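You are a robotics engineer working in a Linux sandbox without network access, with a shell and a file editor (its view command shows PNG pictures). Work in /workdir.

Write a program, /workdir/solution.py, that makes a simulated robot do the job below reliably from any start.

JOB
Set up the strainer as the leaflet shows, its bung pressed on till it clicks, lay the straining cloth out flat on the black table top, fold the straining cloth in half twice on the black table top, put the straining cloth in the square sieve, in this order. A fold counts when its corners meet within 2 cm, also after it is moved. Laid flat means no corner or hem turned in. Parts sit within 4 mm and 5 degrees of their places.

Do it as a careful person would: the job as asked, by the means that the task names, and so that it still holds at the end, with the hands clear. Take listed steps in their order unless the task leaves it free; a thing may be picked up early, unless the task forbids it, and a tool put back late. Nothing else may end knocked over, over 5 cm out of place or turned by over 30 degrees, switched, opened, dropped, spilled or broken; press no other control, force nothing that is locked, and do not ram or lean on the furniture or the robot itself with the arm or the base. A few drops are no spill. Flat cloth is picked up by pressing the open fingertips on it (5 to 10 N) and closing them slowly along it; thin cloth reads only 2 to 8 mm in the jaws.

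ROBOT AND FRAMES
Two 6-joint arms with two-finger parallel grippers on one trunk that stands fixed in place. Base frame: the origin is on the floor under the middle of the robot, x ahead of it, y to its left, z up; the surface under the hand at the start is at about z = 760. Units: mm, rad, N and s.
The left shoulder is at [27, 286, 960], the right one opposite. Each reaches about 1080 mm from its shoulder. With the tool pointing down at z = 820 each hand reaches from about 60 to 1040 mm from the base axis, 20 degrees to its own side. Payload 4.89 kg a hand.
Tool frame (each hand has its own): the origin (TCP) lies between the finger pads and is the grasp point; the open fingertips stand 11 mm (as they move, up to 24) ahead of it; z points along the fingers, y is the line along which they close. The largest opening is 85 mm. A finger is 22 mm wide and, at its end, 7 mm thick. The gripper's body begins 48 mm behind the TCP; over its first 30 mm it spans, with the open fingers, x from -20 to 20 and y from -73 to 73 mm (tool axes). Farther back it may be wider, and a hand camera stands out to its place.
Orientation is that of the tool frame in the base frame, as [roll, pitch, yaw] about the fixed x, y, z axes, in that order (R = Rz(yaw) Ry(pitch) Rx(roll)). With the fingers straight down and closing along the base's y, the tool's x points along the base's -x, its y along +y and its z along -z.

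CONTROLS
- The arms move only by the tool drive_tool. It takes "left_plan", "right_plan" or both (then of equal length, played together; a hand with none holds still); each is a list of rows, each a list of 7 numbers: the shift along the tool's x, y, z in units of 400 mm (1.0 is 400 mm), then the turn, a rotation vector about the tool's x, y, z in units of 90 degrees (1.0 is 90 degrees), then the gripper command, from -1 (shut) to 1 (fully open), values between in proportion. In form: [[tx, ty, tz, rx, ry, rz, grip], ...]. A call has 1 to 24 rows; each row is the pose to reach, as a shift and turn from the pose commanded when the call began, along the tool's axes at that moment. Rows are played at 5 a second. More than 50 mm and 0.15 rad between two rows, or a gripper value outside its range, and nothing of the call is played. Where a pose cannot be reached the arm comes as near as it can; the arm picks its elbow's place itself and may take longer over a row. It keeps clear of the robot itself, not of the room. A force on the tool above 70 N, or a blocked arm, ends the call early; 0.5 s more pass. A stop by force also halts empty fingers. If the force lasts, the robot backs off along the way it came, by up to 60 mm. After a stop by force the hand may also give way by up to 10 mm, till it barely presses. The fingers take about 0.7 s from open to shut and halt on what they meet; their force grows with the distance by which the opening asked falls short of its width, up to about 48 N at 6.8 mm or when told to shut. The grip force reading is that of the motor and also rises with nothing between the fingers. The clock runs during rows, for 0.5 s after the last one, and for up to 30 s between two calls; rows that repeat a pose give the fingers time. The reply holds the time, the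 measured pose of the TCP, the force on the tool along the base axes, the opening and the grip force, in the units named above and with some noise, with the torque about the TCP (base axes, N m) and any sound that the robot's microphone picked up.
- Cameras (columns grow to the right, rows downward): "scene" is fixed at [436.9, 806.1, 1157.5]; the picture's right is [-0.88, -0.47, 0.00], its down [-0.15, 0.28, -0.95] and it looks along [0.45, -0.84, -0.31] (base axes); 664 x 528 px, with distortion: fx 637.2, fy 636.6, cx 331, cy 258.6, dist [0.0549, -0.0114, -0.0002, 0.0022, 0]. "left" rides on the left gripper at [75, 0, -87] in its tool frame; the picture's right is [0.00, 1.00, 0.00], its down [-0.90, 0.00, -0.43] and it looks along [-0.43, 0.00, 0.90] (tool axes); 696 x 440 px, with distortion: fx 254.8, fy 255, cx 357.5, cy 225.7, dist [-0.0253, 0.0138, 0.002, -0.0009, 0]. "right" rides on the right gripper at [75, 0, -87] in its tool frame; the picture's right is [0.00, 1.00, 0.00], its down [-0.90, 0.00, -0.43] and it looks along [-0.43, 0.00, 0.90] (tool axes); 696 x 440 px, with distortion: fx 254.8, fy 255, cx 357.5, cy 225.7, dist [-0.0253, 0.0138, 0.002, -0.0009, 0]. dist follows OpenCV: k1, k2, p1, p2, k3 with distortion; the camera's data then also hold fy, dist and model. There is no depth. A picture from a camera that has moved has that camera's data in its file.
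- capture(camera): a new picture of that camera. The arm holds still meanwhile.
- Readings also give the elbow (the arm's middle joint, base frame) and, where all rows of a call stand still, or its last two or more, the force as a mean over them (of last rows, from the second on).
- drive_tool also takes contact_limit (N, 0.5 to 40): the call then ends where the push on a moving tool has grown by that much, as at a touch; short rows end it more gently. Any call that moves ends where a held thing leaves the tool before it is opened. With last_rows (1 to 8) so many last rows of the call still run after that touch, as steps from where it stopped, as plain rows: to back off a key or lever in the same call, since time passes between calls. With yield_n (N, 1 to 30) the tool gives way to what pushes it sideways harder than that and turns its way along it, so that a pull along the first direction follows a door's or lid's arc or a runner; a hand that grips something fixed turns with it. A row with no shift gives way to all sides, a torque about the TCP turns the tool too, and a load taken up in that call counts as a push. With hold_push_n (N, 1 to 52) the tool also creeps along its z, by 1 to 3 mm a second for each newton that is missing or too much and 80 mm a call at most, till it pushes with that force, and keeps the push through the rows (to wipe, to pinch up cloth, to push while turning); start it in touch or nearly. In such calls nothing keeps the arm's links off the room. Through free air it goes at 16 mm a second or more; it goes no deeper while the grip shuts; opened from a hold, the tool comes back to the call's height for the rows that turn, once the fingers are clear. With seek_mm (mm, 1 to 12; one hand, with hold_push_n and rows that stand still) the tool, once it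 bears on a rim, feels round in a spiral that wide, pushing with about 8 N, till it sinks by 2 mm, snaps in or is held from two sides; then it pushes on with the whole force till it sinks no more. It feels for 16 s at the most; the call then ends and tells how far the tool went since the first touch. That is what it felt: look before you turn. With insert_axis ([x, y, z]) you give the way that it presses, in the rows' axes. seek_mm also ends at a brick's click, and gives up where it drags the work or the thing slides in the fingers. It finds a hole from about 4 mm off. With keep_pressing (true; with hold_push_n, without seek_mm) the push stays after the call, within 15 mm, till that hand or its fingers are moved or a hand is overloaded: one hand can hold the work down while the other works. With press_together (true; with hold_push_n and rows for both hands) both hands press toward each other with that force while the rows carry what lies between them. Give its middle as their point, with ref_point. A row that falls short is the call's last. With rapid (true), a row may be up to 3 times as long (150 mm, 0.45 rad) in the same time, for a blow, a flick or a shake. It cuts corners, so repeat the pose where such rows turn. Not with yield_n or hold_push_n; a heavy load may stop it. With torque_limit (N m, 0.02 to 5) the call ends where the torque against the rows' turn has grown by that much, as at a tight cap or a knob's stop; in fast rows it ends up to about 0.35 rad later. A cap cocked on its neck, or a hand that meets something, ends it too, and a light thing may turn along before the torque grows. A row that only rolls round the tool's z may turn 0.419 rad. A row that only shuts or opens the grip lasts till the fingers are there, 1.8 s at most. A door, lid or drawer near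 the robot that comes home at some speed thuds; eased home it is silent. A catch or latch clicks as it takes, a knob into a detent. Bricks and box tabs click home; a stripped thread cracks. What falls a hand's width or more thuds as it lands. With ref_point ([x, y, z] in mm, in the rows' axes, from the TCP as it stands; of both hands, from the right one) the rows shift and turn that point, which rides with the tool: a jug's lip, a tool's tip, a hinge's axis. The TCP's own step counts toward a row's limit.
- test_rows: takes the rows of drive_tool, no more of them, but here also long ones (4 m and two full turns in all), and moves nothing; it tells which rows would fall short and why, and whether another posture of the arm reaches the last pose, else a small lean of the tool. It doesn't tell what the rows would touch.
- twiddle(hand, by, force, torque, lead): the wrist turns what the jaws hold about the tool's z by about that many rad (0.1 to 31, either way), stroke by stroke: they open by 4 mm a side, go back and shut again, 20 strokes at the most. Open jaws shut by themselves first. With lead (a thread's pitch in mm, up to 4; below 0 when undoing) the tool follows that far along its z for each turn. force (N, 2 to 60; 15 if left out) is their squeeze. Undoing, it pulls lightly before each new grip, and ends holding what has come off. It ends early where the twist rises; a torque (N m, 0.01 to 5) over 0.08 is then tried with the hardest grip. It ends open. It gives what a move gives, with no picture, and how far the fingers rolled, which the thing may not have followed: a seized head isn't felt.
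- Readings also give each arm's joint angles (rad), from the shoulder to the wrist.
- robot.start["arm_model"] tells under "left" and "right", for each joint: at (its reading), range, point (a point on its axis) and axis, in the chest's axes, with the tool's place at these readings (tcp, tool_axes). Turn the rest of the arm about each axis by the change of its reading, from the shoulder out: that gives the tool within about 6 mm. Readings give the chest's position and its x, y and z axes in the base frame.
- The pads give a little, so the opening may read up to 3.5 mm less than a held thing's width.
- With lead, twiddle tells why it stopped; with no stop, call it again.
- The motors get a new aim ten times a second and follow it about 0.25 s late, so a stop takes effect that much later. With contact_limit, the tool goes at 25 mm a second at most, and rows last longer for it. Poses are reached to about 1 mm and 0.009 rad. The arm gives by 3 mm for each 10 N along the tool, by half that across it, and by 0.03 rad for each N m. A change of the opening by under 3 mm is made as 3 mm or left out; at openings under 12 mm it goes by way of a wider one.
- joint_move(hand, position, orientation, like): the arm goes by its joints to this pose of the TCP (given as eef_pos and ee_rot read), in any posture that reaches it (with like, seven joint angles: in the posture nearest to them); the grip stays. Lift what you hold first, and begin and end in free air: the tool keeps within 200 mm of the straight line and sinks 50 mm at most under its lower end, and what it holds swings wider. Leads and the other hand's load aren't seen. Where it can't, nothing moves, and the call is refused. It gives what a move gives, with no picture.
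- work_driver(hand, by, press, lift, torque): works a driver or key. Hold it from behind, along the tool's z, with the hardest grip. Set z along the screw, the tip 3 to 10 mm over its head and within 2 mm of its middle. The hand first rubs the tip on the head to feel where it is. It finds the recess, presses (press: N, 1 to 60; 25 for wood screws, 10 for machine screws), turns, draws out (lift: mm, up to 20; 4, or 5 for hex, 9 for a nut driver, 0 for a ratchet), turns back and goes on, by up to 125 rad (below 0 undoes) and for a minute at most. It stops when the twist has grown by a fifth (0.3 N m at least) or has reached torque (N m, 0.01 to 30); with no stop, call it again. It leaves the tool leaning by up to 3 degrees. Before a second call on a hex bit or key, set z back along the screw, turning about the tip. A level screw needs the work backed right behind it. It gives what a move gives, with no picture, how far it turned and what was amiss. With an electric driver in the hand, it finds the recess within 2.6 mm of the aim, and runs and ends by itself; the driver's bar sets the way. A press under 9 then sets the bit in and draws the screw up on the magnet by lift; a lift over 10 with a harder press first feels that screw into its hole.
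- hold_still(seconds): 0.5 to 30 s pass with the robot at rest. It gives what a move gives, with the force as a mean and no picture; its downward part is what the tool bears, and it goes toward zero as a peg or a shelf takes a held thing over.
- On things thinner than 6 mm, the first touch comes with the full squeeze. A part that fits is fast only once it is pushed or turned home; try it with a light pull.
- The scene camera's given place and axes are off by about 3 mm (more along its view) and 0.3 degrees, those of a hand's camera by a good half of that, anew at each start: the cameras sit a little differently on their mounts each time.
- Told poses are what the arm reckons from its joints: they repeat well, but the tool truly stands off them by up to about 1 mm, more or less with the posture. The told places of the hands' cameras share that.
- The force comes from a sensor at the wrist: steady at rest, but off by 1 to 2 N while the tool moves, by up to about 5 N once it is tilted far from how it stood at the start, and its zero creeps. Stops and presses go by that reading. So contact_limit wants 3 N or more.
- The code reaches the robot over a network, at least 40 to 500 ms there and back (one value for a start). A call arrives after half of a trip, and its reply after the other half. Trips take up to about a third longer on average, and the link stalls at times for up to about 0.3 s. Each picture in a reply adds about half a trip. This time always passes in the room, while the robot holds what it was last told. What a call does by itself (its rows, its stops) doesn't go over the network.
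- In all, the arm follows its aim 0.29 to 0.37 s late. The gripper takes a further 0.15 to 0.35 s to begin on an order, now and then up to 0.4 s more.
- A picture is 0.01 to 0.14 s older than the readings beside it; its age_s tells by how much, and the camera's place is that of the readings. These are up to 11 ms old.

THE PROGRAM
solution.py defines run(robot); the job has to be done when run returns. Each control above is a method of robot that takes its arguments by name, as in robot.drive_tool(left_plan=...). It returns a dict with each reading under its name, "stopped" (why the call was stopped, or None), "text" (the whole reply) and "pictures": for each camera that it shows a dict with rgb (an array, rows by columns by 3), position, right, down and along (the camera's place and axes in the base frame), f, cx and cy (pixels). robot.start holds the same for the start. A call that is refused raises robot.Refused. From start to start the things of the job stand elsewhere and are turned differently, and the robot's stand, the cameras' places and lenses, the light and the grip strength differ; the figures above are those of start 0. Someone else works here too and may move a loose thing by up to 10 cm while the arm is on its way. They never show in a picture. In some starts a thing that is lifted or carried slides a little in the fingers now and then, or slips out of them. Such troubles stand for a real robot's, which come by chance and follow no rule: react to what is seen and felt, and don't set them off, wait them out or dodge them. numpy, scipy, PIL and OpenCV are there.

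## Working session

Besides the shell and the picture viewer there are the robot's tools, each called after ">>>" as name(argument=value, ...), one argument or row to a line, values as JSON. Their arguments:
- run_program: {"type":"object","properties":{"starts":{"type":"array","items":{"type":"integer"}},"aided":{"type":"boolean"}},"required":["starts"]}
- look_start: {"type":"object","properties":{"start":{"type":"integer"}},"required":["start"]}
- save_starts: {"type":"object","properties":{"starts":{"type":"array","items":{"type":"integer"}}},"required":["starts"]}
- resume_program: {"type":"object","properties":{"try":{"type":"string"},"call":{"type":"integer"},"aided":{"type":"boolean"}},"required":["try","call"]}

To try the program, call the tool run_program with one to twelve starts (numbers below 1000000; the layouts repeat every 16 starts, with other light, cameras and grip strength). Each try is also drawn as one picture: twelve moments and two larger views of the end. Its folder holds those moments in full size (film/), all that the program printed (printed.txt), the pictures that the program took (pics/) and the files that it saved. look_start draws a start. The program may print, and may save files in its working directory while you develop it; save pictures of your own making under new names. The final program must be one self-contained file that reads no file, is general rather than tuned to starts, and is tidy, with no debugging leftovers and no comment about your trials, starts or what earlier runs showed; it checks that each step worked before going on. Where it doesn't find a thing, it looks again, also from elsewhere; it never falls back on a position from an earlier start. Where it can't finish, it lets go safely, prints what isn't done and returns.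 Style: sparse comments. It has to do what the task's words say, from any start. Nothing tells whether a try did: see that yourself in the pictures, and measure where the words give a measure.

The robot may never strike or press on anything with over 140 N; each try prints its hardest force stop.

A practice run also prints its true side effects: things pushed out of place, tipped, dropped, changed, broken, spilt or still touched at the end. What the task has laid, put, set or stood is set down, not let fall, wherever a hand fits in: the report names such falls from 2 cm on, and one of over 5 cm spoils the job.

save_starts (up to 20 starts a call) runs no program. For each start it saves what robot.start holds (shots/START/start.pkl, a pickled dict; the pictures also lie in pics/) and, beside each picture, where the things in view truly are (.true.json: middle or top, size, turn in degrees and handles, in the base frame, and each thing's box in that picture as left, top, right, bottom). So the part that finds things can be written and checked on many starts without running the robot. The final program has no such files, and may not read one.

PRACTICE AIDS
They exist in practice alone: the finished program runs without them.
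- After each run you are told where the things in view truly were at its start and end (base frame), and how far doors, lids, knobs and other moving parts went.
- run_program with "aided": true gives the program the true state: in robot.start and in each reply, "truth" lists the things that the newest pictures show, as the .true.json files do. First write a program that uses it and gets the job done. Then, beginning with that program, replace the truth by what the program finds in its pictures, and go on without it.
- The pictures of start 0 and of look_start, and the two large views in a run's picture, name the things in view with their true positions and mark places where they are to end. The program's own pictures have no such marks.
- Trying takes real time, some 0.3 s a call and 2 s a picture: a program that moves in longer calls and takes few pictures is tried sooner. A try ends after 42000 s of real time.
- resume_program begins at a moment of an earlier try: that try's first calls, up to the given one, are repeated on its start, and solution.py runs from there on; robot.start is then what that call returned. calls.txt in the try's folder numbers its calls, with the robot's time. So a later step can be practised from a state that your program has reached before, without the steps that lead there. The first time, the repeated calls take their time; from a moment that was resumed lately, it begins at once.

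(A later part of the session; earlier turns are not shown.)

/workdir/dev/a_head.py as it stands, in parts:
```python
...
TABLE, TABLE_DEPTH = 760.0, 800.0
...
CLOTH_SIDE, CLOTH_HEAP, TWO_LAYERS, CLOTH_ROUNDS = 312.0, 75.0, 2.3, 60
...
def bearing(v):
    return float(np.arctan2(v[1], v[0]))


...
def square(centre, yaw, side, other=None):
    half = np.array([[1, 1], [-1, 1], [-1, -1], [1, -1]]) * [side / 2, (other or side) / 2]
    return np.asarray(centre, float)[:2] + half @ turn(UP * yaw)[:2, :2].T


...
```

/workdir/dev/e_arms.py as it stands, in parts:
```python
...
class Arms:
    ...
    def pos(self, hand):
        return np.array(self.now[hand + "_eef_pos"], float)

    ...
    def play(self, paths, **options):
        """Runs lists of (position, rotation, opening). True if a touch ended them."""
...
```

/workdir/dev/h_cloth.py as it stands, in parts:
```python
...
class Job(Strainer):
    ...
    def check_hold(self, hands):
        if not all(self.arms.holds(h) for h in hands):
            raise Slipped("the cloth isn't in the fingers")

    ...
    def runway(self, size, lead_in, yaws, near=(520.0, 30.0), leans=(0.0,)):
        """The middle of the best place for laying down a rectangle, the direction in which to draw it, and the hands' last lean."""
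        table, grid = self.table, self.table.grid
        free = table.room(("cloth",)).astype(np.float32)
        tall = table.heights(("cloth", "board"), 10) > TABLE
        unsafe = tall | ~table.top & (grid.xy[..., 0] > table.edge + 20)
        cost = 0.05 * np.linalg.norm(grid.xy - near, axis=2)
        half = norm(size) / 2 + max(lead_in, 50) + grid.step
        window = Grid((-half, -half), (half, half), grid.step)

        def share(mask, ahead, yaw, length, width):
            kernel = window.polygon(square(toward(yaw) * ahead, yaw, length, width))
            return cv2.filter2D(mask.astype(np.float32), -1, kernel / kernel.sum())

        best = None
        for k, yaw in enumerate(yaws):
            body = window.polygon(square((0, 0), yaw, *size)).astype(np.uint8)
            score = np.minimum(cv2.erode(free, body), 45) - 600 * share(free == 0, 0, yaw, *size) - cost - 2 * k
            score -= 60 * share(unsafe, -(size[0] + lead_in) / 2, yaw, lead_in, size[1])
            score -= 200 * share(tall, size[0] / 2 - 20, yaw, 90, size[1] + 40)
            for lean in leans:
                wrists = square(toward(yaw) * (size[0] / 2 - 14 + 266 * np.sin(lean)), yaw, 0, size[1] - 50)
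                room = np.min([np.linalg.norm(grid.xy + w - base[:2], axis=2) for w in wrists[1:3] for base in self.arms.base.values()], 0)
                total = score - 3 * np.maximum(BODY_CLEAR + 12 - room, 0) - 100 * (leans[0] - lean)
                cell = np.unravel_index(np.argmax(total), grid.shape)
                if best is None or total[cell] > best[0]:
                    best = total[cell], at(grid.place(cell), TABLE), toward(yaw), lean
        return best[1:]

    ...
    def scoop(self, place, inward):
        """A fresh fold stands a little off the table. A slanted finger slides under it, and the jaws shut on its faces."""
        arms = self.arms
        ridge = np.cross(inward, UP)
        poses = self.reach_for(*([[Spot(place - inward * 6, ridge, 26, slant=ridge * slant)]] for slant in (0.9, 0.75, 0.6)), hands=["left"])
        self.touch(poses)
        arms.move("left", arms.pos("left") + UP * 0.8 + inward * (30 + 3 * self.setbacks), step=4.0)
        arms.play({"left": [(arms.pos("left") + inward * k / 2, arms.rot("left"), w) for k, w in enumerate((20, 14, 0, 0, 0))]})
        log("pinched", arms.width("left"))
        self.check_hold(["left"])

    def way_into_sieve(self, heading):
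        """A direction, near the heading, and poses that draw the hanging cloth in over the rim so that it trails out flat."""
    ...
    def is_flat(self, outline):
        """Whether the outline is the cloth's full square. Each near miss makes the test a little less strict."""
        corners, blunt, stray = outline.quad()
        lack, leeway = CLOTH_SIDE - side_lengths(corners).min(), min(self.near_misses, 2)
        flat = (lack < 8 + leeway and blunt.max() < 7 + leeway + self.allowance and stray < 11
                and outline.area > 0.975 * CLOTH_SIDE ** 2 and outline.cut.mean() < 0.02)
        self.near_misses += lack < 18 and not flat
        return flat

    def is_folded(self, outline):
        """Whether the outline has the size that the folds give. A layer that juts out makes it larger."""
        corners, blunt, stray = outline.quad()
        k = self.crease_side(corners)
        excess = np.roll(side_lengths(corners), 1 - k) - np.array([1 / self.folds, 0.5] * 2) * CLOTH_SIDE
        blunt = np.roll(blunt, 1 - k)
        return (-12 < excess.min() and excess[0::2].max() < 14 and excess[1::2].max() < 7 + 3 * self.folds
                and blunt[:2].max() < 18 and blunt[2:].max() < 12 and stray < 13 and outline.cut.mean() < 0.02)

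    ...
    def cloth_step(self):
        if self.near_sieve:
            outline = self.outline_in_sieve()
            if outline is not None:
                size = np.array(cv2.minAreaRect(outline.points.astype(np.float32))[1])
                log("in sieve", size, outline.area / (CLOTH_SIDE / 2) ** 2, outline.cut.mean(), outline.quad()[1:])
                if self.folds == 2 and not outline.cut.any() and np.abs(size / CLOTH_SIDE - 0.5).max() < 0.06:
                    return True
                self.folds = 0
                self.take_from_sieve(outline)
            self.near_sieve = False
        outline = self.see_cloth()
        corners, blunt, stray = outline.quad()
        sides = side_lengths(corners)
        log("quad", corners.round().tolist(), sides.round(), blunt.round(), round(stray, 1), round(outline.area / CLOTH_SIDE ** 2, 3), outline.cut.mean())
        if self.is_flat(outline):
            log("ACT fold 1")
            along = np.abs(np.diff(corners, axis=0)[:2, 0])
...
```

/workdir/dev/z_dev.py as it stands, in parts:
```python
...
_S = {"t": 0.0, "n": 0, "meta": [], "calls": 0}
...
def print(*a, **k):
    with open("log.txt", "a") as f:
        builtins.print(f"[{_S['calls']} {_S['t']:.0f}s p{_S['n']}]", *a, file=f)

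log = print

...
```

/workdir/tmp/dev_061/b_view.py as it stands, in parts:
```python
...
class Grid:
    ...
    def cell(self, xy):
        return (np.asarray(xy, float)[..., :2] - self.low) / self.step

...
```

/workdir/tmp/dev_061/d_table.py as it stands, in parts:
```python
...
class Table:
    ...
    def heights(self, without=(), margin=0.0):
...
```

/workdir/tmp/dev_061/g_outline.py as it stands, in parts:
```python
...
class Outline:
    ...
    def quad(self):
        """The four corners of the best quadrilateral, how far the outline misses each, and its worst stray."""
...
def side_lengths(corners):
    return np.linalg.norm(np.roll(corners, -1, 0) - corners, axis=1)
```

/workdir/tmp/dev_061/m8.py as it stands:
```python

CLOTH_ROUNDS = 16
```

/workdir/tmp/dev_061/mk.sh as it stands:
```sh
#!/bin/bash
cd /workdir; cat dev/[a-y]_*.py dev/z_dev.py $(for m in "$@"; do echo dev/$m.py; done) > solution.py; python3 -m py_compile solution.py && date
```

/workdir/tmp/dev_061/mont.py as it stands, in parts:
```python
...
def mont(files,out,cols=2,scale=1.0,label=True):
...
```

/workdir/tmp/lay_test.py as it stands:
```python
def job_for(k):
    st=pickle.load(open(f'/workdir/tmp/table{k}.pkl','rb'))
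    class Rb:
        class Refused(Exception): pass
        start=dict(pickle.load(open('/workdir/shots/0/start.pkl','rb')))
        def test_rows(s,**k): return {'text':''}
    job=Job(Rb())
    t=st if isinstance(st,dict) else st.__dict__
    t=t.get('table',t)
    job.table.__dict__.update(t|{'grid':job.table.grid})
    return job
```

View /workdir/tmp/a.png

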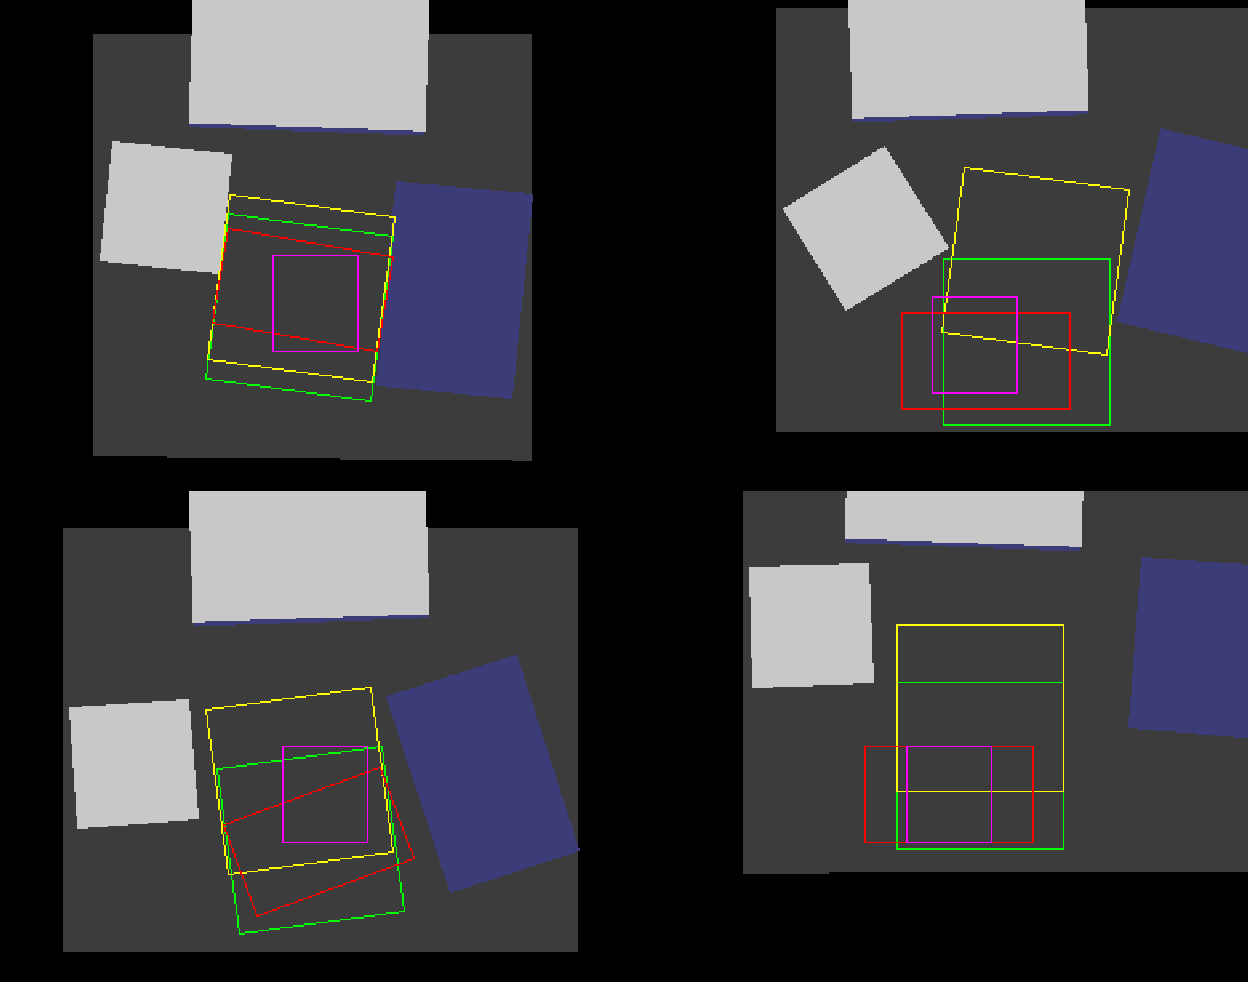

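```bash
cd /workdir; grep -n "def set_pan" -A10 dev/f_strainer.py; python3 - <<'E'
p='dev/h_cloth.py';s=open(p).read()
s=s.replace("""            score -= 200 * share(tall, size[0] / 2 - 20, yaw, 90, size[1] + 40)
""","""            score -= 200 * share(tall, size[0] / 2 - 20, yaw, 90, size[1] + 40) + 900 * share(tall, 0, yaw, *size)
""")
s=s.replace("- 100 * (leans[0] - lean)","- 70 * (leans[0] - lean)")
s=s.replace("and outline.area > 0.975 * CLOTH_SIDE ** 2 and outline.cut.mean() < 0.02)","and abs(outline.area / CLOTH_SIDE ** 2 - 1.015) < 0.04 and outline.cut.mean() < 0.15)")
s=s.replace("and stray < 13 and outline.cut.mean() < 0.02)","and stray < 13 and outline.cut.mean() < 0.08)")
open(p,'w').write(s)
E
dev/py <<'E'
exec(open('/workdir/tmp/lay_test.py').read())
ims=[]
for k in (15,2,8,7):
    job=job_for(k);t=job.table;t.edge=t.grid.xy[t.top][:,0].min()-4
    print(k,list(t.things),t.edge)
    im=np.zeros(t.grid.shape+(3,),np.uint8);im[t.top]=60
    H=t.heights(("cloth",))-TABLE;im[H>0]=(120,60,60);im[H>20]=(200,200,200)
    def draw(c,way,size,col):
        P=t.grid.cell(square(c,bearing(way),*size))[:,::-1];cv2.polylines(im,[P.astype(np.int32)],True,col,1)
    c,way,l=job.runway((312,312),80,np.pi+np.radians([0, 8, -8, 16, -16, 25, -25]),(520,30));draw(c,way,(312,312),(0,255,0));print(' tow',c,way,l)
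    c,way,l=job.runway((312,312),150,np.radians([0, 8, -8, 16, -16, 25, -25]),(t.edge+230,30));draw(c,way,(312,312),(0,255,255));print(' away',c,way,l)
    c,way,l=job.runway((180,314),60,np.pi+np.radians([0, 10, -10, 20, -20, -30]),(500,60),(0.7,0.55,0.4,0.25));draw(c,way,(180,314),(0,0,255));print(' f1',c,way,l)
    c,way,l=job.runway((180,158),60,np.pi+np.radians([0, 10, -10, 20, -20, -30]),(500,60),(0.7,0.55,0.4,0.25));draw(c,way,(180,158),(255,0,255));print(' f2',c,way,l)
    ims.append(cv2.resize(im[::-1,::-1][60:,60:-100],None,fx=1.2,fy=1.2,interpolation=0))
mont(ims,'/workdir/tmp/a.png',4,1)
E
```

```text
47:    def set_pan(self, pose):
48-        self.pan = pose
49-        grid = self.table.grid
50-        outer, inner = (grid.polygon(square(pose, pose[2], PAN_SIDE + extra)) for extra in (2, -12))
51-        self.table.things.update(pan=(outer, PAN_HEIGHT), walls=(outer & ~inner, PAN_HEIGHT))
52-
53-    def mark_sieve(self, pose):
54-        self.table.mark("sieve", square(pose, pose[3], SIEVE_SIDE + 2), pose[2] - TABLE + 2)
55-
56-    def pan_point(self, x=0.0, y=0.0, z=0.0):
57-        return at(self.pan, TABLE) + turn(UP * self.pan[2]) @ [x, y, z]
15 ['board', 'pan', 'walls'] 203.0
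 tow [423. 115. 760.] [-0.99  0.14  0.  ] 0.0
 away [384. 136. 760.] [1. 0. 0.] 0.0
 f1 [489. 139. 760.] [-0.94 -0.34  0.  ] 0.7
 f2 [501.  79. 760.] [-1.  0.  0.] 0.7
2 ['board', 'pan', 'walls'] 257.0
 tow [429. -86. 760.] [-1.  0.  0.] 0.0
 away [426. -89. 760.] [1. 0. 0.] 0.0
 f1 [393.  -8. 760.] [-1.  0.  0.] 0.7
 f2 [423.  13. 760.] [-1.  0.  0.] 0.7
8 ['board', 'pan', 'walls'] 203.0
 tow [417.  88. 760.] [-0.99 -0.14  0.  ] 0.0
 away [408. 103. 760.] [1. 0. 0.] 0.0
 f1 [414.  73. 760.] [-0.94 -0.34  0.  ] 0.7
 f2 [501.  61. 760.] [-1.  0.  0.] 0.7
7 ['board', 'pan', 'walls'] 206.0
 tow [519.  25. 760.] [-0.99 -0.14  0.  ] 0.0
 away [432.  28. 760.] [1. 0. 0.] 0.0
 f1 [405.  28. 760.] [-0.98 -0.17  0.  ] 0.7
 f2 [501.  61. 760.] [-1.  0.  0.] 0.7
```

View /workdir/tmp/a.png

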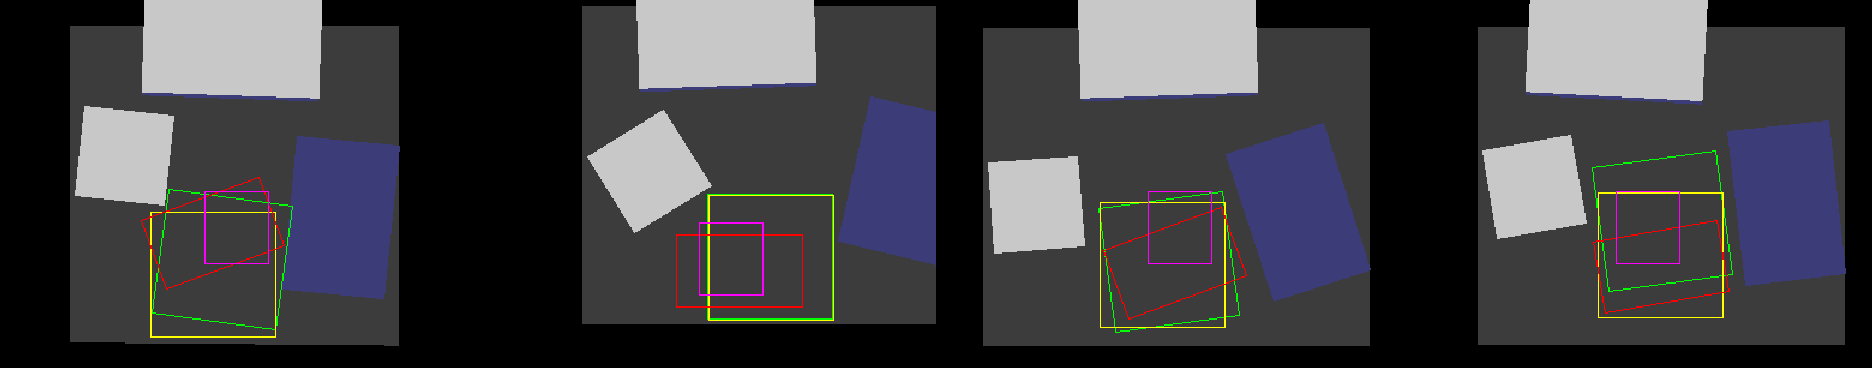

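```bash
cd /workdir; python3 - <<'E'
p='dev/h_cloth.py';s=open(p).read()
old=s[s.index("                size = np.array(cv2.minAreaRect(outline.points"):s.index("                    return True\n                self.folds = 0\n                self.take_from")]
new='''                log("in sieve", side_lengths(outline.quad()[0]).round(), outline.area / (CLOTH_SIDE / 2) ** 2, outline.cut.mean(), outline.quad()[1:])
                if self.folds == 2 and self.is_folded(outline):
'''
s=s.replace(old,new)
s=s.replace('''        self.check_hold(["left"])
        arms.play({"left": [(arms.pos("left") + way * 7''','''        self.check_hold(["left"])
        self.crease = way
        arms.play({"left": [(arms.pos("left") + way * 7''')
open(p,'w').write(s)
p='dev/z_dev.py';s=open(p).read()
s=s.replace('''builtins.print(f"[{_S['calls']} {_S['t']:.0f}s p{_S['n']}]", *a, file=f)''','''builtins.print(f"[{_S['calls']} {_S['t']:.0f}s p{_S['n']}]", *a, file=f)
    with open("clock.txt", "a") as f:
        builtins.print(_S['calls'], _S['t'], time.time(), str(a[0])[:20], file=f)''')
open(p,'w').write(s)
E
printf "\nCLOTH_ROUNDS = 22\n" > dev/m8.py; dev/mk.sh m8; cp -r dev tmp/dev_071
```

```text
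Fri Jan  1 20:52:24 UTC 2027
```

>>> run_program(
  starts=[63,50,56,55,49,53],
  aided=true,
)

```text
start 63: the program ran to its end; ended at 1262 s after 572 calls; force stops 0; side effects: none; picture: runs/071_start63/film.png
truly, at the start (base frame, mm): straining pan middle [678.0, 359.0, 790.0], turned 85.0 degrees; support bar middle [358.0, -166.0, 781.0], turned -95.0 degrees; support bar middle [404.0, -170.0, 781.0], turned -95.0 degrees; support bar middle [450.0, -175.0, 781.0], turned -95.0 degrees; square sieve middle [673.0, -222.0, 786.0], turned -9.0 degrees; drain bung middle [418.0, 138.0, 772.0], turned 112.0 degrees; straining cloth middle [678.0, 65.0, 781.0], its own corners [[641.0, 51.0, 761.0], [699.0, -25.0, 760.0], [730.0, 62.0, 802.0], [581.0, 173.0, 761.0]], 21% lying open; black table top top [625.0, 100.0, 760.0], turned 0.0 degrees; square sieve top [673.0, -222.0, 772.0], turned -9.0 degrees; sieve board middle [525.0, -182.0, 768.0], turned -95.0 degrees; strainer leaflet middle [920.0, 94.0, 893.0], turned -92.0 degrees; aluminium guide bar middle [650.0, 630.0, 769.0], turned -2.0 degrees
truly, at the end (base frame, mm): straining pan middle [679.0, 359.0, 790.0], turned 85.0 degrees; support bar middle [748.0, 352.0, 803.0], turned -95.0 degrees; support bar middle [679.0, 358.0, 803.0], turned -95.0 degrees; support bar middle [609.0, 364.0, 803.0], turned -95.0 degrees; square sieve middle [680.0, 359.0, 827.0], turned -5.0 degrees; straining cloth middle [387.0, 137.0, 762.0], its own corners [[239.0, 289.0, 768.0], [230.0, -15.0, 761.0], [546.0, -17.0, 761.0], [540.0, 294.0, 763.0]], 97% lying open; black table top top [625.0, 100.0, 760.0], turned 0.0 degrees; square sieve top [680.0, 359.0, 813.0],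 turned 85.0 degrees; sieve board middle [525.0, -183.0, 768.0], turned -95.0 degrees; strainer leaflet middle [920.0, 94.0, 893.0], turned -92.0 degrees; aluminium guide bar middle [650.0, 630.0, 769.0], turned -2.0 degrees

start 50: the program ran to its end; ended at 1264 s after 596 calls; force stops 0; side effects: none; picture: runs/071_start50/film.png
truly, at the start (base frame, mm): straining pan middle [644.0, 215.0, 790.0], turned -148.0 degrees; support bar middle [463.0, -385.0, 781.0], turned -103.0 degrees; support bar middle [507.0, -395.0, 781.0], turned -103.0 degrees; support bar middle [552.0, -406.0, 781.0], turned -103.0 degrees; square sieve middle [790.0, -474.0, 786.0], turned -160.0 degrees; drain bung middle [479.0, -12.0, 772.0], turned 13.0 degrees; straining cloth middle [682.0, -127.0, 779.0], its own corners [[639.0, -157.0, 761.0], [704.0, -183.0, 761.0], [796.0, -110.0, 761.0], [562.0, -32.0, 761.0]], 35% lying open; black table top top [675.0, -50.0, 760.0], turned 0.0 degrees; square sieve top [790.0, -474.0, 772.0], turned -160.0 degrees; sieve board middle [626.0, -423.0, 768.0], turned -103.0 degrees
truly, at the end (base frame, mm): straining pan middle [644.0, 219.0, 790.0], turned -149.0 degrees; support bar middle [681.0, 161.0, 803.0], turned -149.0 degrees; support bar middle [644.0, 219.0, 803.0], turned -149.0 degrees; support bar middle [608.0, 279.0, 803.0], turned -149.0 degrees; square sieve middle [645.0, 219.0, 827.0], turned -149.0 degrees; straining cloth middle [417.0, 19.0, 764.0], its own corners [[499.0, 97.0, 764.0], [475.0, 101.0, 772.0], [480.0, 94.0, 768.0], [501.0, 73.0, 761.0]], 27% lying open; black table top top [675.0, -50.0, 760.0], turned 0.0 degrees; square sieve top [645.0, 219.0, 813.0],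 turned -149.0 degrees; sieve board middle [626.0, -424.0, 768.0], turned -103.0 degrees; aluminium guide bar middle [700.0, 480.0, 769.0], turned -2.0 degrees; strainer leaflet middle [949.0, 23.0, 893.0], turned -88.0 degrees

start 56: the program ran to its end; ended at 927 s after 414 calls; force stops 0; side effects: none; picture: runs/071_start56/film.png
truly, at the start (base frame, mm): straining pan middle [561.0, 418.0, 790.0], turned 4.0 degrees; support bar middle [382.0, -289.0, 781.0], turned -72.0 degrees; support bar middle [426.0, -275.0, 781.0], turned -72.0 degrees; support bar middle [470.0, -261.0, 781.0], turned -72.0 degrees; square sieve middle [809.0, -303.0, 784.0], turned 104.0 degrees; drain bung middle [433.0, 184.0, 772.0], turned 74.0 degrees; straining cloth middle [642.0, 58.0, 776.0], its own corners [[602.0, 45.0, 761.0], [681.0, -63.0, 770.0], [753.0, 56.0, 761.0], [528.0, 172.0, 761.0]], 37% lying open; black table top top [625.0, 100.0, 760.0], turned 0.0 degrees; square sieve top [808.0, -303.0, 770.0], turned 104.0 degrees; sieve board middle [542.0, -237.0, 768.0], turned -72.0 degrees; aluminium guide bar middle [650.0, 630.0, 769.0], turned -2.0 degrees; strainer leaflet middle [927.0, 86.0, 893.0], turned -89.0 degrees
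truly, at the end (base frame, mm): straining pan middle [562.0, 422.0, 790.0], turned 5.0 degrees; support bar middle [568.0, 352.0, 803.0], turned 5.0 degrees; support bar middle [562.0, 422.0, 803.0], turned 4.0 degrees; support bar middle [556.0, 491.0, 803.0], turned -176.0 degrees; square sieve middle [562.0, 423.0, 827.0], turned 95.0 degrees; straining cloth middle [564.0, 430.0, 817.0], its own corners [[622.0, 514.0, 816.0], [634.0, 501.0, 816.0], [635.0, 514.0, 817.0], [629.0, 513.0, 818.0]], 26% lying open; black table top top [625.0, 100.0, 760.0], turned 0.0 degrees; square sieve top [562.0, 423.0, 813.0], turned 5.0 degrees; aluminium guide bar middle [650.0, 630.0, 769.0], turned -2.0 degrees; sieve board middle [542.0, -237.0, 768.0], turned -72.0 degrees

start 55: the program ran to its end; ended at 1213 s after 584 calls; force stops 0; side effects: none; picture: runs/071_start55/film.png
truly, at the start (base frame, mm): straining pan middle [602.0, 342.0, 790.0], turned -81.0 degrees; support bar middle [398.0, -309.0, 781.0], turned -84.0 degrees; support bar middle [443.0, -303.0, 781.0], turned -84.0 degrees; support bar middle [489.0, -298.0, 781.0], turned -84.0 degrees; square sieve middle [668.0, -323.0, 786.0], turned -39.0 degrees; drain bung middle [465.0, 168.0, 772.0], turned 95.0 degrees; straining cloth middle [624.0, -8.0, 778.0], its own corners [[616.0, -38.0, 761.0], [695.0, -56.0, 770.0], [708.0, 47.0, 761.0], [486.0, 25.0, 761.0]], 33% lying open; black table top top [625.0, 50.0, 760.0], turned 0.0 degrees; square sieve top [668.0, -323.0, 772.0], turned -39.0 degrees; sieve board middle [565.0, -290.0, 768.0], turned -84.0 degrees; aluminium guide bar middle [650.0, 580.0, 769.0], turned -2.0 degrees
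truly, at the end (base frame, mm): straining pan middle [600.0, 348.0, 790.0], turned -82.0 degrees; support bar middle [531.0, 340.0, 803.0], turned -82.0 degrees; support bar middle [600.0, 346.0, 803.0], turned -82.0 degrees; support bar middle [670.0, 357.0, 803.0], turned -82.0 degrees; square sieve middle [602.0, 350.0, 827.0], turned 7.0 degrees; straining cloth middle [458.0, 17.0, 762.0], its own corners [[553.0, -115.0, 762.0], [534.0, -109.0, 761.0], [515.0, 180.0, 761.0], [502.0, 177.0, 762.0]], 50% lying open; black table top top [625.0, 50.0, 760.0], turned 0.0 degrees; square sieve top [602.0, 350.0, 813.0], turned -83.0 degrees; sieve board middle [565.0, -290.0, 768.0], turned -84.0 degrees; strainer leaflet middle [923.0, 137.0, 893.0], turned -93.0 degrees

start 49: the program ran to its end; ended at 1039 s after 496 calls; force stops 0; side effects: none; picture: runs/071_start49/film.png
truly, at the start (base frame, mm): straining pan middle [667.0, 469.0, 790.0], turned -141.0 degrees; support bar middle [472.0, -221.0, 781.0], turned -104.0 degrees; support bar middle [516.0, -232.0, 781.0], turned -104.0 degrees; support bar middle [561.0, -243.0, 781.0], turned -104.0 degrees; square sieve middle [766.0, -334.0, 786.0], turned -81.0 degrees; drain bung middle [481.0, 263.0, 772.0], turned 53.0 degrees; straining cloth middle [673.0, 99.0, 778.0], its own corners [[666.0, 79.0, 761.0], [748.0, 36.0, 774.0], [768.0, 136.0, 761.0], [573.0, 140.0, 761.0]], 28% lying open; square sieve top [766.0, -334.0, 772.0], turned -81.0 degrees; sieve board middle [635.0, -261.0, 768.0], turned -104.0 degrees
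truly, at the end (base frame, mm): straining pan middle [670.0, 480.0, 790.0], turned -138.0 degrees; support bar middle [716.0, 427.0, 803.0], turned -138.0 degrees; support bar middle [670.0, 479.0, 803.0], turned -138.0 degrees; support bar middle [623.0, 531.0, 803.0], turned -138.0 degrees; square sieve middle [665.0, 480.0, 827.0], turned -48.0 degrees; straining cloth middle [498.0, 67.0, 763.0], its own corners [[581.0, -2.0, 761.0], [559.0, -17.0, 761.0], [554.0, -18.0, 766.0], [580.0, 1.0, 762.0]], 28% lying open; black table top top [675.0, 150.0, 760.0], turned 0.0 degrees; square sieve top [665.0, 480.0, 813.0], turned -138.0 degrees; aluminium guide bar middle [700.0, 680.0, 769.0], turned -2.0 degrees; sieve board middle [635.0, -261.0, 768.0], turned -104.0 degrees
RuntimeError: dev cap

start 53: the program ran to its end; ended at 1298 s after 594 calls; force stops 1, the hardest at 70 N; side effects: none; picture: runs/071_start53/film.png
truly, at the start (base frame, mm): straining pan middle [739.0, 355.0, 790.0], turned -43.0 degrees; support bar middle [519.0, -435.0, 781.0], turned -74.0 degrees; support bar middle [563.0, -423.0, 781.0], turned -74.0 degrees; support bar middle [608.0, -410.0, 781.0], turned -74.0 degrees; square sieve middle [842.0, -354.0, 786.0], turned -122.0 degrees; drain bung middle [936.0, 157.0, 772.0], turned -37.0 degrees; straining cloth middle [765.0, -47.0, 778.0], its own corners [[754.0, -77.0, 761.0], [856.0, -104.0, 765.0], [773.0, 38.0, 761.0], [611.0, -46.0, 761.0]], 34% lying open; black table top top [775.0, 50.0, 760.0], turned 0.0 degrees; square sieve top [842.0, -354.0, 772.0], turned -122.0 degrees; sieve board middle [681.0, -390.0, 768.0], turned -74.0 degrees
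truly, at the end (base frame, mm): straining pan middle [691.0, 408.0, 790.0], turned -43.0 degrees; support bar middle [644.0, 356.0, 803.0], turned -43.0 degrees; support bar middle [691.0, 408.0, 803.0], turned -43.0 degrees; support bar middle [737.0, 459.0, 803.0], turned -43.0 degrees; square sieve middle [692.0, 408.0, 827.0], turned -43.0 degrees; straining cloth middle [691.0, 405.0, 816.0], its own corners [[795.0, 404.0, 818.0], [799.0, 403.0, 819.0], [796.0, 407.0, 819.0], [788.0, 406.0, 813.0]], 27% lying open; black table top top [775.0, 50.0, 760.0], turned 0.0 degrees; square sieve top [692.0, 408.0, 813.0], turned -43.0 degrees; aluminium guide bar middle [800.0, 580.0, 769.0], turned -2.0 degrees; sieve board middle [681.0, -390.0, 768.0], turned -74.0 degrees
```

```bash
cd /workdir; dev/lg2 071 63 50 56 | cut -c1-230
```

```text
== 63

142 p44 641,51 699,-25 730,62^ 581,173 o0.21 a0.22 |hem st0 l612,163 r670,46 w2.1/2.1 sp194 tow@282,135
162 p47 296,17 316,-16 321,55^ 296,189 o0.23 a0.23 |bulge st1 r359,-3 l266,34 w2.4/6.6 sp105 tow@282,135
182 p50 306,153 266,8^ 316,120 377,167 o0.22 a0.21 |bulge st2 l298,180 r442,172 w5.9/3.1 sp179 away@523,136
215 p61 511,224^ 337,242^ 466,199 483,58 o0.25 a0.26 |bulge st3 r510,78 l367,234 w2.1/2.1 sp294 tow@282,135
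234 p64 296,184 291,277^ 359,63^ 297,-78 o0.33 a0.33 |pair st0 r312,-48 l387,180 w2.1/2.8 sp290 away@523,136
258 p69 446,251 376,368 264,84 549,-14 o0.74 a0.77 cut S308/309/189/308 b7 s11 |pair st0 r292,86 l523,3 w1.8/2.1 sp220 away@523,136
280 p72 244,293 226,-15 543,-20 536,292 o0.97 a0.99 S319/317/302/311 b5 s7 |smooth
295 p74 239,292 227,-19 545,-24 544,290 o0.98 a1.02 cut S320/318/315/314 b5 s6 |fold 1 r389,-1 l394,271 w2.1/2.4 sp275 tow@385,149x1.0/-50.0 !the left hand can't get there !while setting the cloth down: the left hand can't get the
317 p77 480,349 583,57 586,58 487,351 o0.51 a0.52 S163/314/160/315 b7 s6 |pair st0 r567,78 l485,322 w3.1/2.1 sp218 away@523,136
337 p80 486,113 546,-15 552,-15 534,285 o0.45 a0.45 |pair st1 r545,12 l539,258 w1.8/1.8 sp220 away@523,136
357 p83 207,289 210,-23 524,-21 519,293 o0.99 a1.00 cut S312/317/311/312 b3 s4 |smooth
372 p85 211,287 211,-26 529,-22 524,293 o0.99 a1.02 cut S320/317/317/315 b3 s5 |smooth
387 p87 214,287 213,-24 531,-22 528,293 o0.99 a1.02 cut S320/317/319/314 b4 s4 |fold 1 r374,-2 l374,269 w1.8/1.8 sp274 tow@385,149x1.0/-50.0 !the left hand can't get there !while setting the cloth down: the left hand can't get the
409 p90 481,351 583,57 587,59 486,353 o0.51 a0.52 S162/315/157/318 b6 s6 |pair st0 l366,285 r450,40 w1.8/0.0 !the fingers didn't get hold of the cloth
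425 p92 467,355 581,62 582,60 478,354 o0.51 a0.51 S157/319/155/316 b5 s5 |pair st0 l367,281 r447,41 w1.8/2.1 sp217 tow@282,135
444 p95 275,203 355,-31 382,-25 392,265 o0.4 a0.40 |pair st1 r387,5 l393,236 w1.8/1.8 sp218 away@523,136
464 p98 212,282 215,-26 529,-22 519,293 o0.98 a0.99 cut S315/318/312/308 b4 s7 |smooth
479 p100 212,283 216,-29 531,-23 523,293 o0.99 a1.02 cut S320/319/316/314 b5 s6 |smooth
494 p102 212,282 217,-30 533,-24 524,291 o0.99 a1.02 cut S318/319/317/314 b4 s6 |pair st0 r520,-0 l515,266 w1.8/1.0 sp251 away@523,136
514 p105 227,285 229,-28 541,-21 520,282 o0.97 a1.00 S311/312/303/314 b9 s7 |smooth
529 p107 225,280 227,-34 541,-27 535,283 o1.0 a1.02 S315/318/315/316 b4 s4 |fold 1 r386,-12 l383,261 w1.8/1.8 sp274 tow@382,146x1.0/-50.0 !the left hand can't get there !while setting the cloth down: the left hand can't get there
551 p110 476,351 580,55 582,59 481,350 o0.51 a0.51 S160/317/153/317 b8 s5 |pair st0 r564,78 l481,322 w1.8/2.1 sp221 away@523,136 !Stopped: no success with the cloth. Not done: spread the cloth, fold it twice and put it i
== 50

188 p54 639,-157 704,-183 796,-110 562,-32 o0.35 a0.36 |hem st0 l577,-40 r645,-138 w2.4/1.9 sp122 tow@284,-83
210 p59 263,-139 352,-226 472,-33 262,-16 o0.37 a0.35 cut |hem st1 r446,-48 l294,-23 w1.9/1.7 sp233 away@568,-83
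231 p62 296,103 281,-210 592,-220 591,52 o0.94 a0.96 S309/301/287/316 b6 s15 |smooth
246 p64 293,99 277,-214 593,-227 600,73 o0.98 a1.00 cut S317/315/307/317 b14 s12 |pair st0 r302,-201 l566,-213 w0.0/1.7 !the fingers didn't get hold of the cloth
262 p66 293,95 278,-221 593,-231 602,67 o0.97 a1.01 cut S318/309/311/317 b13 s10 |pair st0 r305,-203 l564,-213 w0.0/1.9 !the fingers didn't get hold of the cloth
278 p68 290,89 277,-226 588,-232 599,63 o0.96 a1.00 cut S319/307/311/316 b10 s6 |smooth
293 p70 291,90 276,-224 588,-240 599,65 o0.97 a1.01 cut S317/315/317/316 b11 s8 |pair st1 r300,-210 l563,-225 w0.0/1.2 !the fingers didn't get hold of the cloth
309 p72 292,91 262,-224 563,-247 600,54 o0.98 a1.01 cut S310/306/319/317 b11 s8 |hem st1 l309,67 r286,-191 w1.7/1.9 sp257 tow@284,-83
329 p75 265,60 269,-233 554,-247 557,57 o0.9 a0.93 cut S287/312/297/297 b9 s14 |smooth
344 p77 250,48 237,-255 532,-267 546,42 o0.94 a0.90 cut S276/307/290/314 b8 s6 |pair st2 r522,-239 l533,19 w1.9/0.7 sp255 away@568,-83x0.85/0.0
364 p80 283,71 279,-242 583,-242 570,22 o0.92 a0.95 S309/275/312/317 b10 s22 |smooth
379 p82 285,67 269,-245 580,-265 586,38 o0.98 a1.02 S316/312/319/316 b9 s11 |smooth
394 p84 286,70 271,-243 582,-265 590,45 o0.99 a1.02 S317/317/316/316 b9 s8 |pair st3 r572,33 l309,53 w1.7/1.2 sp248 away@568,-98x1.0/-15.0 !stopped in row 4 (left hand): the held thing left the tool; the commanded pose is now the 
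422 p87 501,80 389,142 491,-23 621,-116 o0.46 a0.47 |pair st0 l370,22 r583,-141 w2.4/2.4 sp264 tow@284,-83
445 p92 395,1 376,112 342,-154 303,-204 o0.43 a0.45 cut |pair st1 r400,-161 l386,86 w3.1/1.7 sp255 away@568,-98x1.0/-15.0
465 p95 281,-37 567,35 488,-230 397,-315^ o0.76 a0.79 |pair st0 l299,-57 r394,-292 w1.9/1.9 sp223 tow@284,-83
485 p98 249,68 528,61 557,-229 271,-234 o0.88 a0.90 cut S299/302/282/310 b10 s17 |smooth
500 p100 256,88 562,74 570,-225 262,-224 o0.98 a1.00 cut S312/313/315/313 b11 s12 |pair st0 r558,-203 l550,62 w1.7/1.9 sp260 away@568,-98x1.0/-15.0
520 p103 300,80 595,50 584,-249 285,-234 o0.93 a0.96 S301/297/311/317 b6 s7 |smooth
535 p105 318,91 621,54 599,-255 290,-221 o0.98 a1.01 cut S316/311/321/316 b8 s10 |fold 1 r446,-218 l473,50 w1.7/1.7 sp274 tow@326,-8
553 p108 467,152 460,146 463,-166 467,-162 o0.51 a0.52 S155/322/157/319 b11 s10 |fold 2 l446,-7 r335,-9 w2.9/1.9 !the fingers didn't get hold of the cloth
571 p110 461,147 456,135 464,-164 464,-164 o0.5 a0.50 S154/315/156/305 b12 s12 |fold 2 l443,-11 r332,-16 w2.9/2.9 sp106 tow@359,16 !sieve [643.44 218.83 844.07   0.54  -0.    -0.01] 1.0 !Stopped: no success with the cloth. Not don
== 56

168 p55 602,45 681,-63 753,56 528,172 o0.37 a0.37 |pair st0 l548,149 r645,-7 w2.0/2.8 sp239 tow@275,103
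187 p58 364,15 314,-78 409,54 269,226 o0.36 a0.36 |bulge st1 l279,215 r372,136 w2.0/2.8 sp124 away@559,103
207 p61 287,204 294,-89 474,105 535,187 o0.7 a0.72 |pair st0 r542,181 l313,187 w1.7/0.0 !the fingers didn't get hold of the cloth
223 p63 284,205 295,-91 473,107 513,195 o0.71 a0.72 |pair st0 r325,-74 l556,44 w2.0/2.5 sp265 away@559,103
248 p68 303,64 583,-34 462,208 409,267 o0.66 a0.68 cut |pair st1 r332,48 l564,-39 w0.0/1.7 !the fingers didn't get hold of the cloth
264 p70 304,62 571,-37 466,205 410,268 o0.65 a0.68 cut |pair st1 r335,63 l548,-25 w2.0/2.0 sp201 away@559,103
286 p73 578,-46 571,222 304,231 264,-10 o0.83 a0.86 S316/280/287/276 b13 s11 |pair st0 r292,-2 l554,-31 w0.0/1.7 !the fingers didn't get hold of the cloth
302 p75 560,-54 571,217 298,226 254,-13 o0.86 a0.88 S314/274/312/276 b6 s7 |smooth
317 p77 569,-64 571,222 293,233 262,-8 o0.85 a0.88 S315/289/314/276 b10 s10 |pair st1 r290,-2 l547,-47 w2.0/2.0 sp232 away@559,103
339 p80 583,254 276,250 262,-55 574,-56 o1.0 a1.00 S312/312/315/317 b8 s6 |smooth
354 p82 585,256 276,251^ 262,-55 578,-57 o1.0 a1.01 S318/315/317/318 b7 s6 |fold 1 r422,-36 l428,236 w2.0/2.0 sp277 tow@351,51
372 p85 429,249 428,243 536,-51 536,-44 o0.52 a0.52 S159/324/160/320 b5 s5 |fold 2 l465,94 r356,54 w3.9/2.5 sp109 tow@437,61 !sieve [561.35 422.15 844.23   0.09  -0.    -0.01] 1.0
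395 p90 568,144 576,129 580,141 565,144 o0.26 a0.26 S161/156/167/154 b5 s5 |transfer l414,58 w2.0 !in sieve [165. 159. 162. 157.] 1.0400419683631847 0.0 (array([2.64, 0.57, 2.5 , 2.92]), 5. !FINISHED [[622. 514. 816.] !The job is 
```

```bash
cd /workdir; dev/lg2 071 55 49 53 | cut -c1-230; for s in 63 49 56; do head -1 runs/071_start$s/clock.txt; grep ASSEM runs/071_start$s/clock.txt; tail -1 runs/071_start$s/clock.txt; done
```

```text
== 55

184 p54 616,-38 695,-56 708,47 486,25 o0.33 a0.32 |pair st0 r696,57 l513,37 w1.9/1.6 sp234 away@538,28
206 p57 253,155 294,-157 544,-109 563,183 o0.92 a0.94 S279/292/316/318 b7 s8 |smooth
221 p59 251,154 299,-150 584,-133 558,177 o0.91 a0.92 S291/308/311/312 b6 s8 |smooth
236 p61 251,154 293,-156 602,-123 561,187 o0.97 a0.99 S312/318/314/316 b7 s6 |fold 1 r446,-120 l408,151 w1.9/1.9 sp277 tow@342,23
254 p64 452,205 508,-105 507,-109 455,201 o0.52 a0.52 S158/325/159/317 b5 s4 |fold 2 l461,45 r348,24 w2.9/3.8 sp110 tow@437,61 !sieve [601.89 346.34 844.69  -1.41  -0.    -0.01] 1.0
277 p69 577,145 576,140 559,160 559,153 o0.28 a0.28 |hem st0 r444,10 l572,17 w1.6/1.9 sp135 away@562,31
298 p72 342,-126 436,79 433,78 403,-108 o0.39 a0.41 |hem st0 r368,-113 l424,19 w1.3/1.9 sp150 tow@393,11
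318 p75 438,-66 350,134 361,135 543,26 o0.28 a0.28 |bulge st1 r513,34 l458,188 w1.6/2.9 sp283 away@562,31
338 p78 342,-45 453,188 462,139^ 581,-116 o0.54 a0.55 |pair st0 r555,-98 l570,152 w1.9/1.9 sp251 away@562,31
358 p81 313,-13 430,179^ 519,92 586,-132 o0.64 a0.66 |pair st0 r342,-8 l566,-108 w1.9/1.6 sp220 away@562,31
380 p84 578,-128 271,-113^ 290,191 568,183 o0.95 a0.97 S315/307/288/310 b6 s10 |smooth
395 p86 578,-127 267,-118^ 279,190 582,184 o0.98 a1.00 S319/315/308/314 b6 s6 |fold 1 r420,-103 l430,168 w2.6/1.9 sp276 tow@342,20
413 p89 510,-112 508,-115 452,193 453,195 o0.51 a0.51 S159/319/158/318 b4 s4 |fold 2 l461,39 r348,20 w1.9/2.6 !the fingers didn't get hold of the cloth
429 p91 519,-87 509,-103 475,168 476,158 o0.47 a0.47 |pair st0 l336,144 r378,-100 w1.9/2.9 sp222 tow@393,11
449 p94 538,-125 517,-118 506,174 506,179 o0.5 a0.50 S157/313/154/317 b4 s4 |pair st1 r535,-94 l508,152 w1.9/1.6 sp219 away@562,31
469 p97 568,-126 267,-116 254,182 562,189 o1.0 a1.01 S315/318/313/313 b12 s10 |sweep r289,-93 l479,104
478 p99 568,-126 258,-124 254,182 562,189 o1.0 a1.01 S317/318/313/313 b5 s6 |fold 1 r411,-106 l407,165 w1.9/1.9 sp272 tow@342,23
496 p102 511,-106 506,-106 450,201 453,201 o0.51 a0.51 S160/315/160/318 b4 s3 |fold 2 l462,44 r347,25 w1.9/2.6 !the fingers didn't get hold of the cloth
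512 p104 508,-92 501,-98 451,198 461,183 o0.48 a0.48 S158/302/157/298 b8 s7 |pair st0 r488,-70 l444,172 w1.9/1.9 sp224 away@562,31
532 p107 581,-122 562,-106 591,189 591,166 o0.5 a0.51 S159/320/145/318 b6 s6 |pair st1 l444,170 r425,-87 w0.6/0.0 !the fingers didn't get hold of the cloth
548 p109 576,-120 562,-100 587,193 586,177 o0.51 a0.50 S153/319/154/319 b5 s4 |pair st1 l447,173 r440,-86 w1.6/1.9 sp223 tow@393,11
567 p112 554,-119 535,-116 512,177 497,179 o0.5 a0.50 S154/307/152/318 b5 s6 |pair st2 r548,-88 l515,148 w1.9/0.0 !the fingers didn't get hold of the cloth !Stopped: no success with the cloth. Not done: spread the cloth, fold it t
== 49

156 p48 666,79 748,36^ 768,136 573,140 o0.28 a0.28 |bulge st0 l579,142 r679,39 w2.0/3.3 sp229 tow@377,109
175 p51 405,15 505,-59 461,147 371,223 o0.36 a0.36 |pair st0 r489,-34 l435,195 w2.0/2.3 sp297 away@628,109
195 p54 391,89 630,-81 513,183 564,280 o0.64 a0.66 |pair st0 l419,90 r612,-58 w2.0/2.0 sp220 tow@377,109
215 p57 353,262 370,-50 631,-54 628,218 o0.89 a0.91 S260/286/313/318 b8 s28 |pair st0 r396,-35 l609,-39 w2.0/2.0 sp212 away@628,109
237 p60 328,-50 638,-68 650,241 342,257 o0.98 a1.00 S315/313/307/311 b6 s7 |fold 1 r485,-38 l498,230 w2.0/2.0 sp271 tow@464,109
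255 p63 602,-47 605,-48 607,263 603,263 o0.52 a0.52 S161/313/160/317 b4 s3 |fold 2 r587,108 l471,109 w2.6/2.0 !the fingers didn't get hold of the cloth
273 p65 598,-47 599,-48 617,243 600,260 o0.49 a0.50 |pair st0 r585,-20 l601,219 w2.0/1.7 sp231 away@628,109
293 p68 616,-43 646,-38 637,240 628,261 o0.47 a0.47 |pair st1 l495,225 r510,-31 w1.7/1.7 sp240 tow@377,109
312 p71 412,-37 519,-51 529,243 496,237 o0.49 a0.49 S151/302/160/316 b7 s7 |pair st2 r521,-22 l529,214 w1.7/1.3 sp215 away@628,109
332 p74 315,-41 626,-49 627,258 318,268 o0.98 a1.01 S314/313/313/309 b7 s6 |smooth
347 p76 313,-44 630,-51 630,260 317,271 o0.99 a1.02 S319/315/317/316 b7 s6 |fold 1 r472,-25 l475,246 w2.3/2.0 sp273 tow@470,112
365 p79 611,-45 612,-45 609,265 612,270 o0.49 a0.51 S162/318/159/318 b4 s3 |fold 2 r594,112 l477,111 w2.6/2.3 !the fingers didn't get hold of the cloth
383 p81 609,-45 611,-45 624,242 615,264 o0.49 a0.51 S160/314/150/316 b10 s9 |fold 2 r597,109 l486,111 w2.6/2.6 sp101 tow@437,61 !sieve [694.5  480.52 812.52   0.74   0.01   0.01] 0.7964601769911505 !sieve [703.27 479.94 808.94   0
== 53

241 p76 754,-77 856,-104 773,38 611,-46 o0.34 a0.35 |pair st0 l637,-33 r792,-100 w1.5/3.2 sp188 tow@413,31
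261 p79 436,-76 419,-120 481,-25 375,137 o0.4 a0.40 |pair st0 r549,-34 l397,119 w2.0/1.5 sp260 away@724,31
282 p82 458,95 544,-190 669,-117 732,167 o0.75 a0.77 S211/298/296/300 b8 s12 |pair st0 l474,75 r549,-162 w1.5/1.5 sp236 tow@413,31
301 p85 400,188 392,-121 685,-103 661,191 o0.89 a0.90 S300/293/272/311 b6 s14 |pair st0 l412,164 r402,-94 w1.5/1.5 sp238 tow@413,31
321 p88 408,193^ 398,-111 673,-93 619,208 o0.78 a0.80 |pair st1 r655,-71 l613,182 w2.0/2.0 sp234 away@724,31
341 p91 442,188^ 441,-118 754,-110 742,199 o0.97 a1.00 S314/313/306/315 b5 s7 |fold 1 r593,-96 l591,174 w2.0/2.0 sp272 tow@437,61
359 p94 576,217 576,-95 580,-93 576,219 o0.5 a0.52 S158/320/162/318 b4 s3 |fold 2 r556,61 l440,61 w2.8/2.0 !the fingers didn't get hold of the cloth
377 p96 574,215 574,-92 590,-74 573,217 o0.5 a0.50 S149/316/160/311 b11 s11 |fold 2 l557,62 r447,61 w2.8/2.4 sp101 tow@437,61 !sieve [689.97 406.86 843.45  -0.75   0.     0.  ] 1.0
401 p101 577,124 577,123 561,143 559,132 o0.27 a0.27 S156/171/162/150 b7 s10 |pair st0 #1 r430,115 l557,120 w2.0/1.5 sp121 tow@413,31
421 p104 689,21 655,119 402,105 455,-67 o0.53 a0.52 |pair st0 r629,101 l425,94 w1.5/2.0 sp220 away@724,31
443 p107 442,-136 729,-72 735,185 432,174 o0.93 a0.96 S312/276/305/316 b5 s21 |smooth
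458 p109 449,-132 739,-83 736,171 433,172 o0.93 a0.94 S315/272/306/311 b5 s23 |pair st0 r739,-83 l723,145 w1.5/1.5 sp218 away@724,31
478 p112 436,-132 712,-72 746,169 431,179 o0.94 a0.97 S315/265/314/316 b6 s32 |pair st1 r716,157 l454,165 w2.0/1.5 sp244 away@724,31
500 p115 456,192 427,-114 737,-135 745,164 o0.95 a0.97 S312/299/300/313 b7 s12 |smooth
515 p117 448,194 424,-118 737,-136 755,171 o0.98 a1.01 S315/314/316/319 b6 s5 |fold 1 r580,-108 l600,164 w1.5/1.5 sp275 tow@437,61
533 p120 578,217 578,-98 578,-91 574,215 o0.49 a0.52 S158/318/158/318 b4 s4 |fold 2 r555,61 l441,62 w4.8/2.0 !the fingers didn't get hold of the cloth
551 p122 573,215 573,-95 572,-90 568,212 o0.51 a0.50 S158/315/158/304 b4 s9 |fold 2 l549,62 r435,63 w2.8/3.6 sp106 tow@437,61 !sieve [689.67 406.54 844.07  -0.75   0.     0.  ] 1.0
575 p127 562,149 567,149 562,149 558,145 o0.25 a0.25 S161/161/156/151 b5 s4 |transfer l402,70 w2.0 !in sieve [158. 160. 158. 158.] 1.0081065334533468 0.0 (array([2.27, 4.17, 2.88, 3.74]), 3. !FINISHED [[795. 404. 818.] !The job is
15 27.0 1798836826.51436 pan
139 270.9 1798837057.0029643 ASSEMBLED
568 1257.1 1798840058.707527 Stopped: no success 
15 27.9 1798836824.9382524 pan
153 299.8 1798837072.884747 ASSEMBLED
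496 1039.1 1798838988.2071729 Traceback (most rece
21 40.1 1798836838.7466352 pan
165 329.3 1798837102.222292 ASSEMBLED
414 925.9 1798838831.6730497 The job is done.
```

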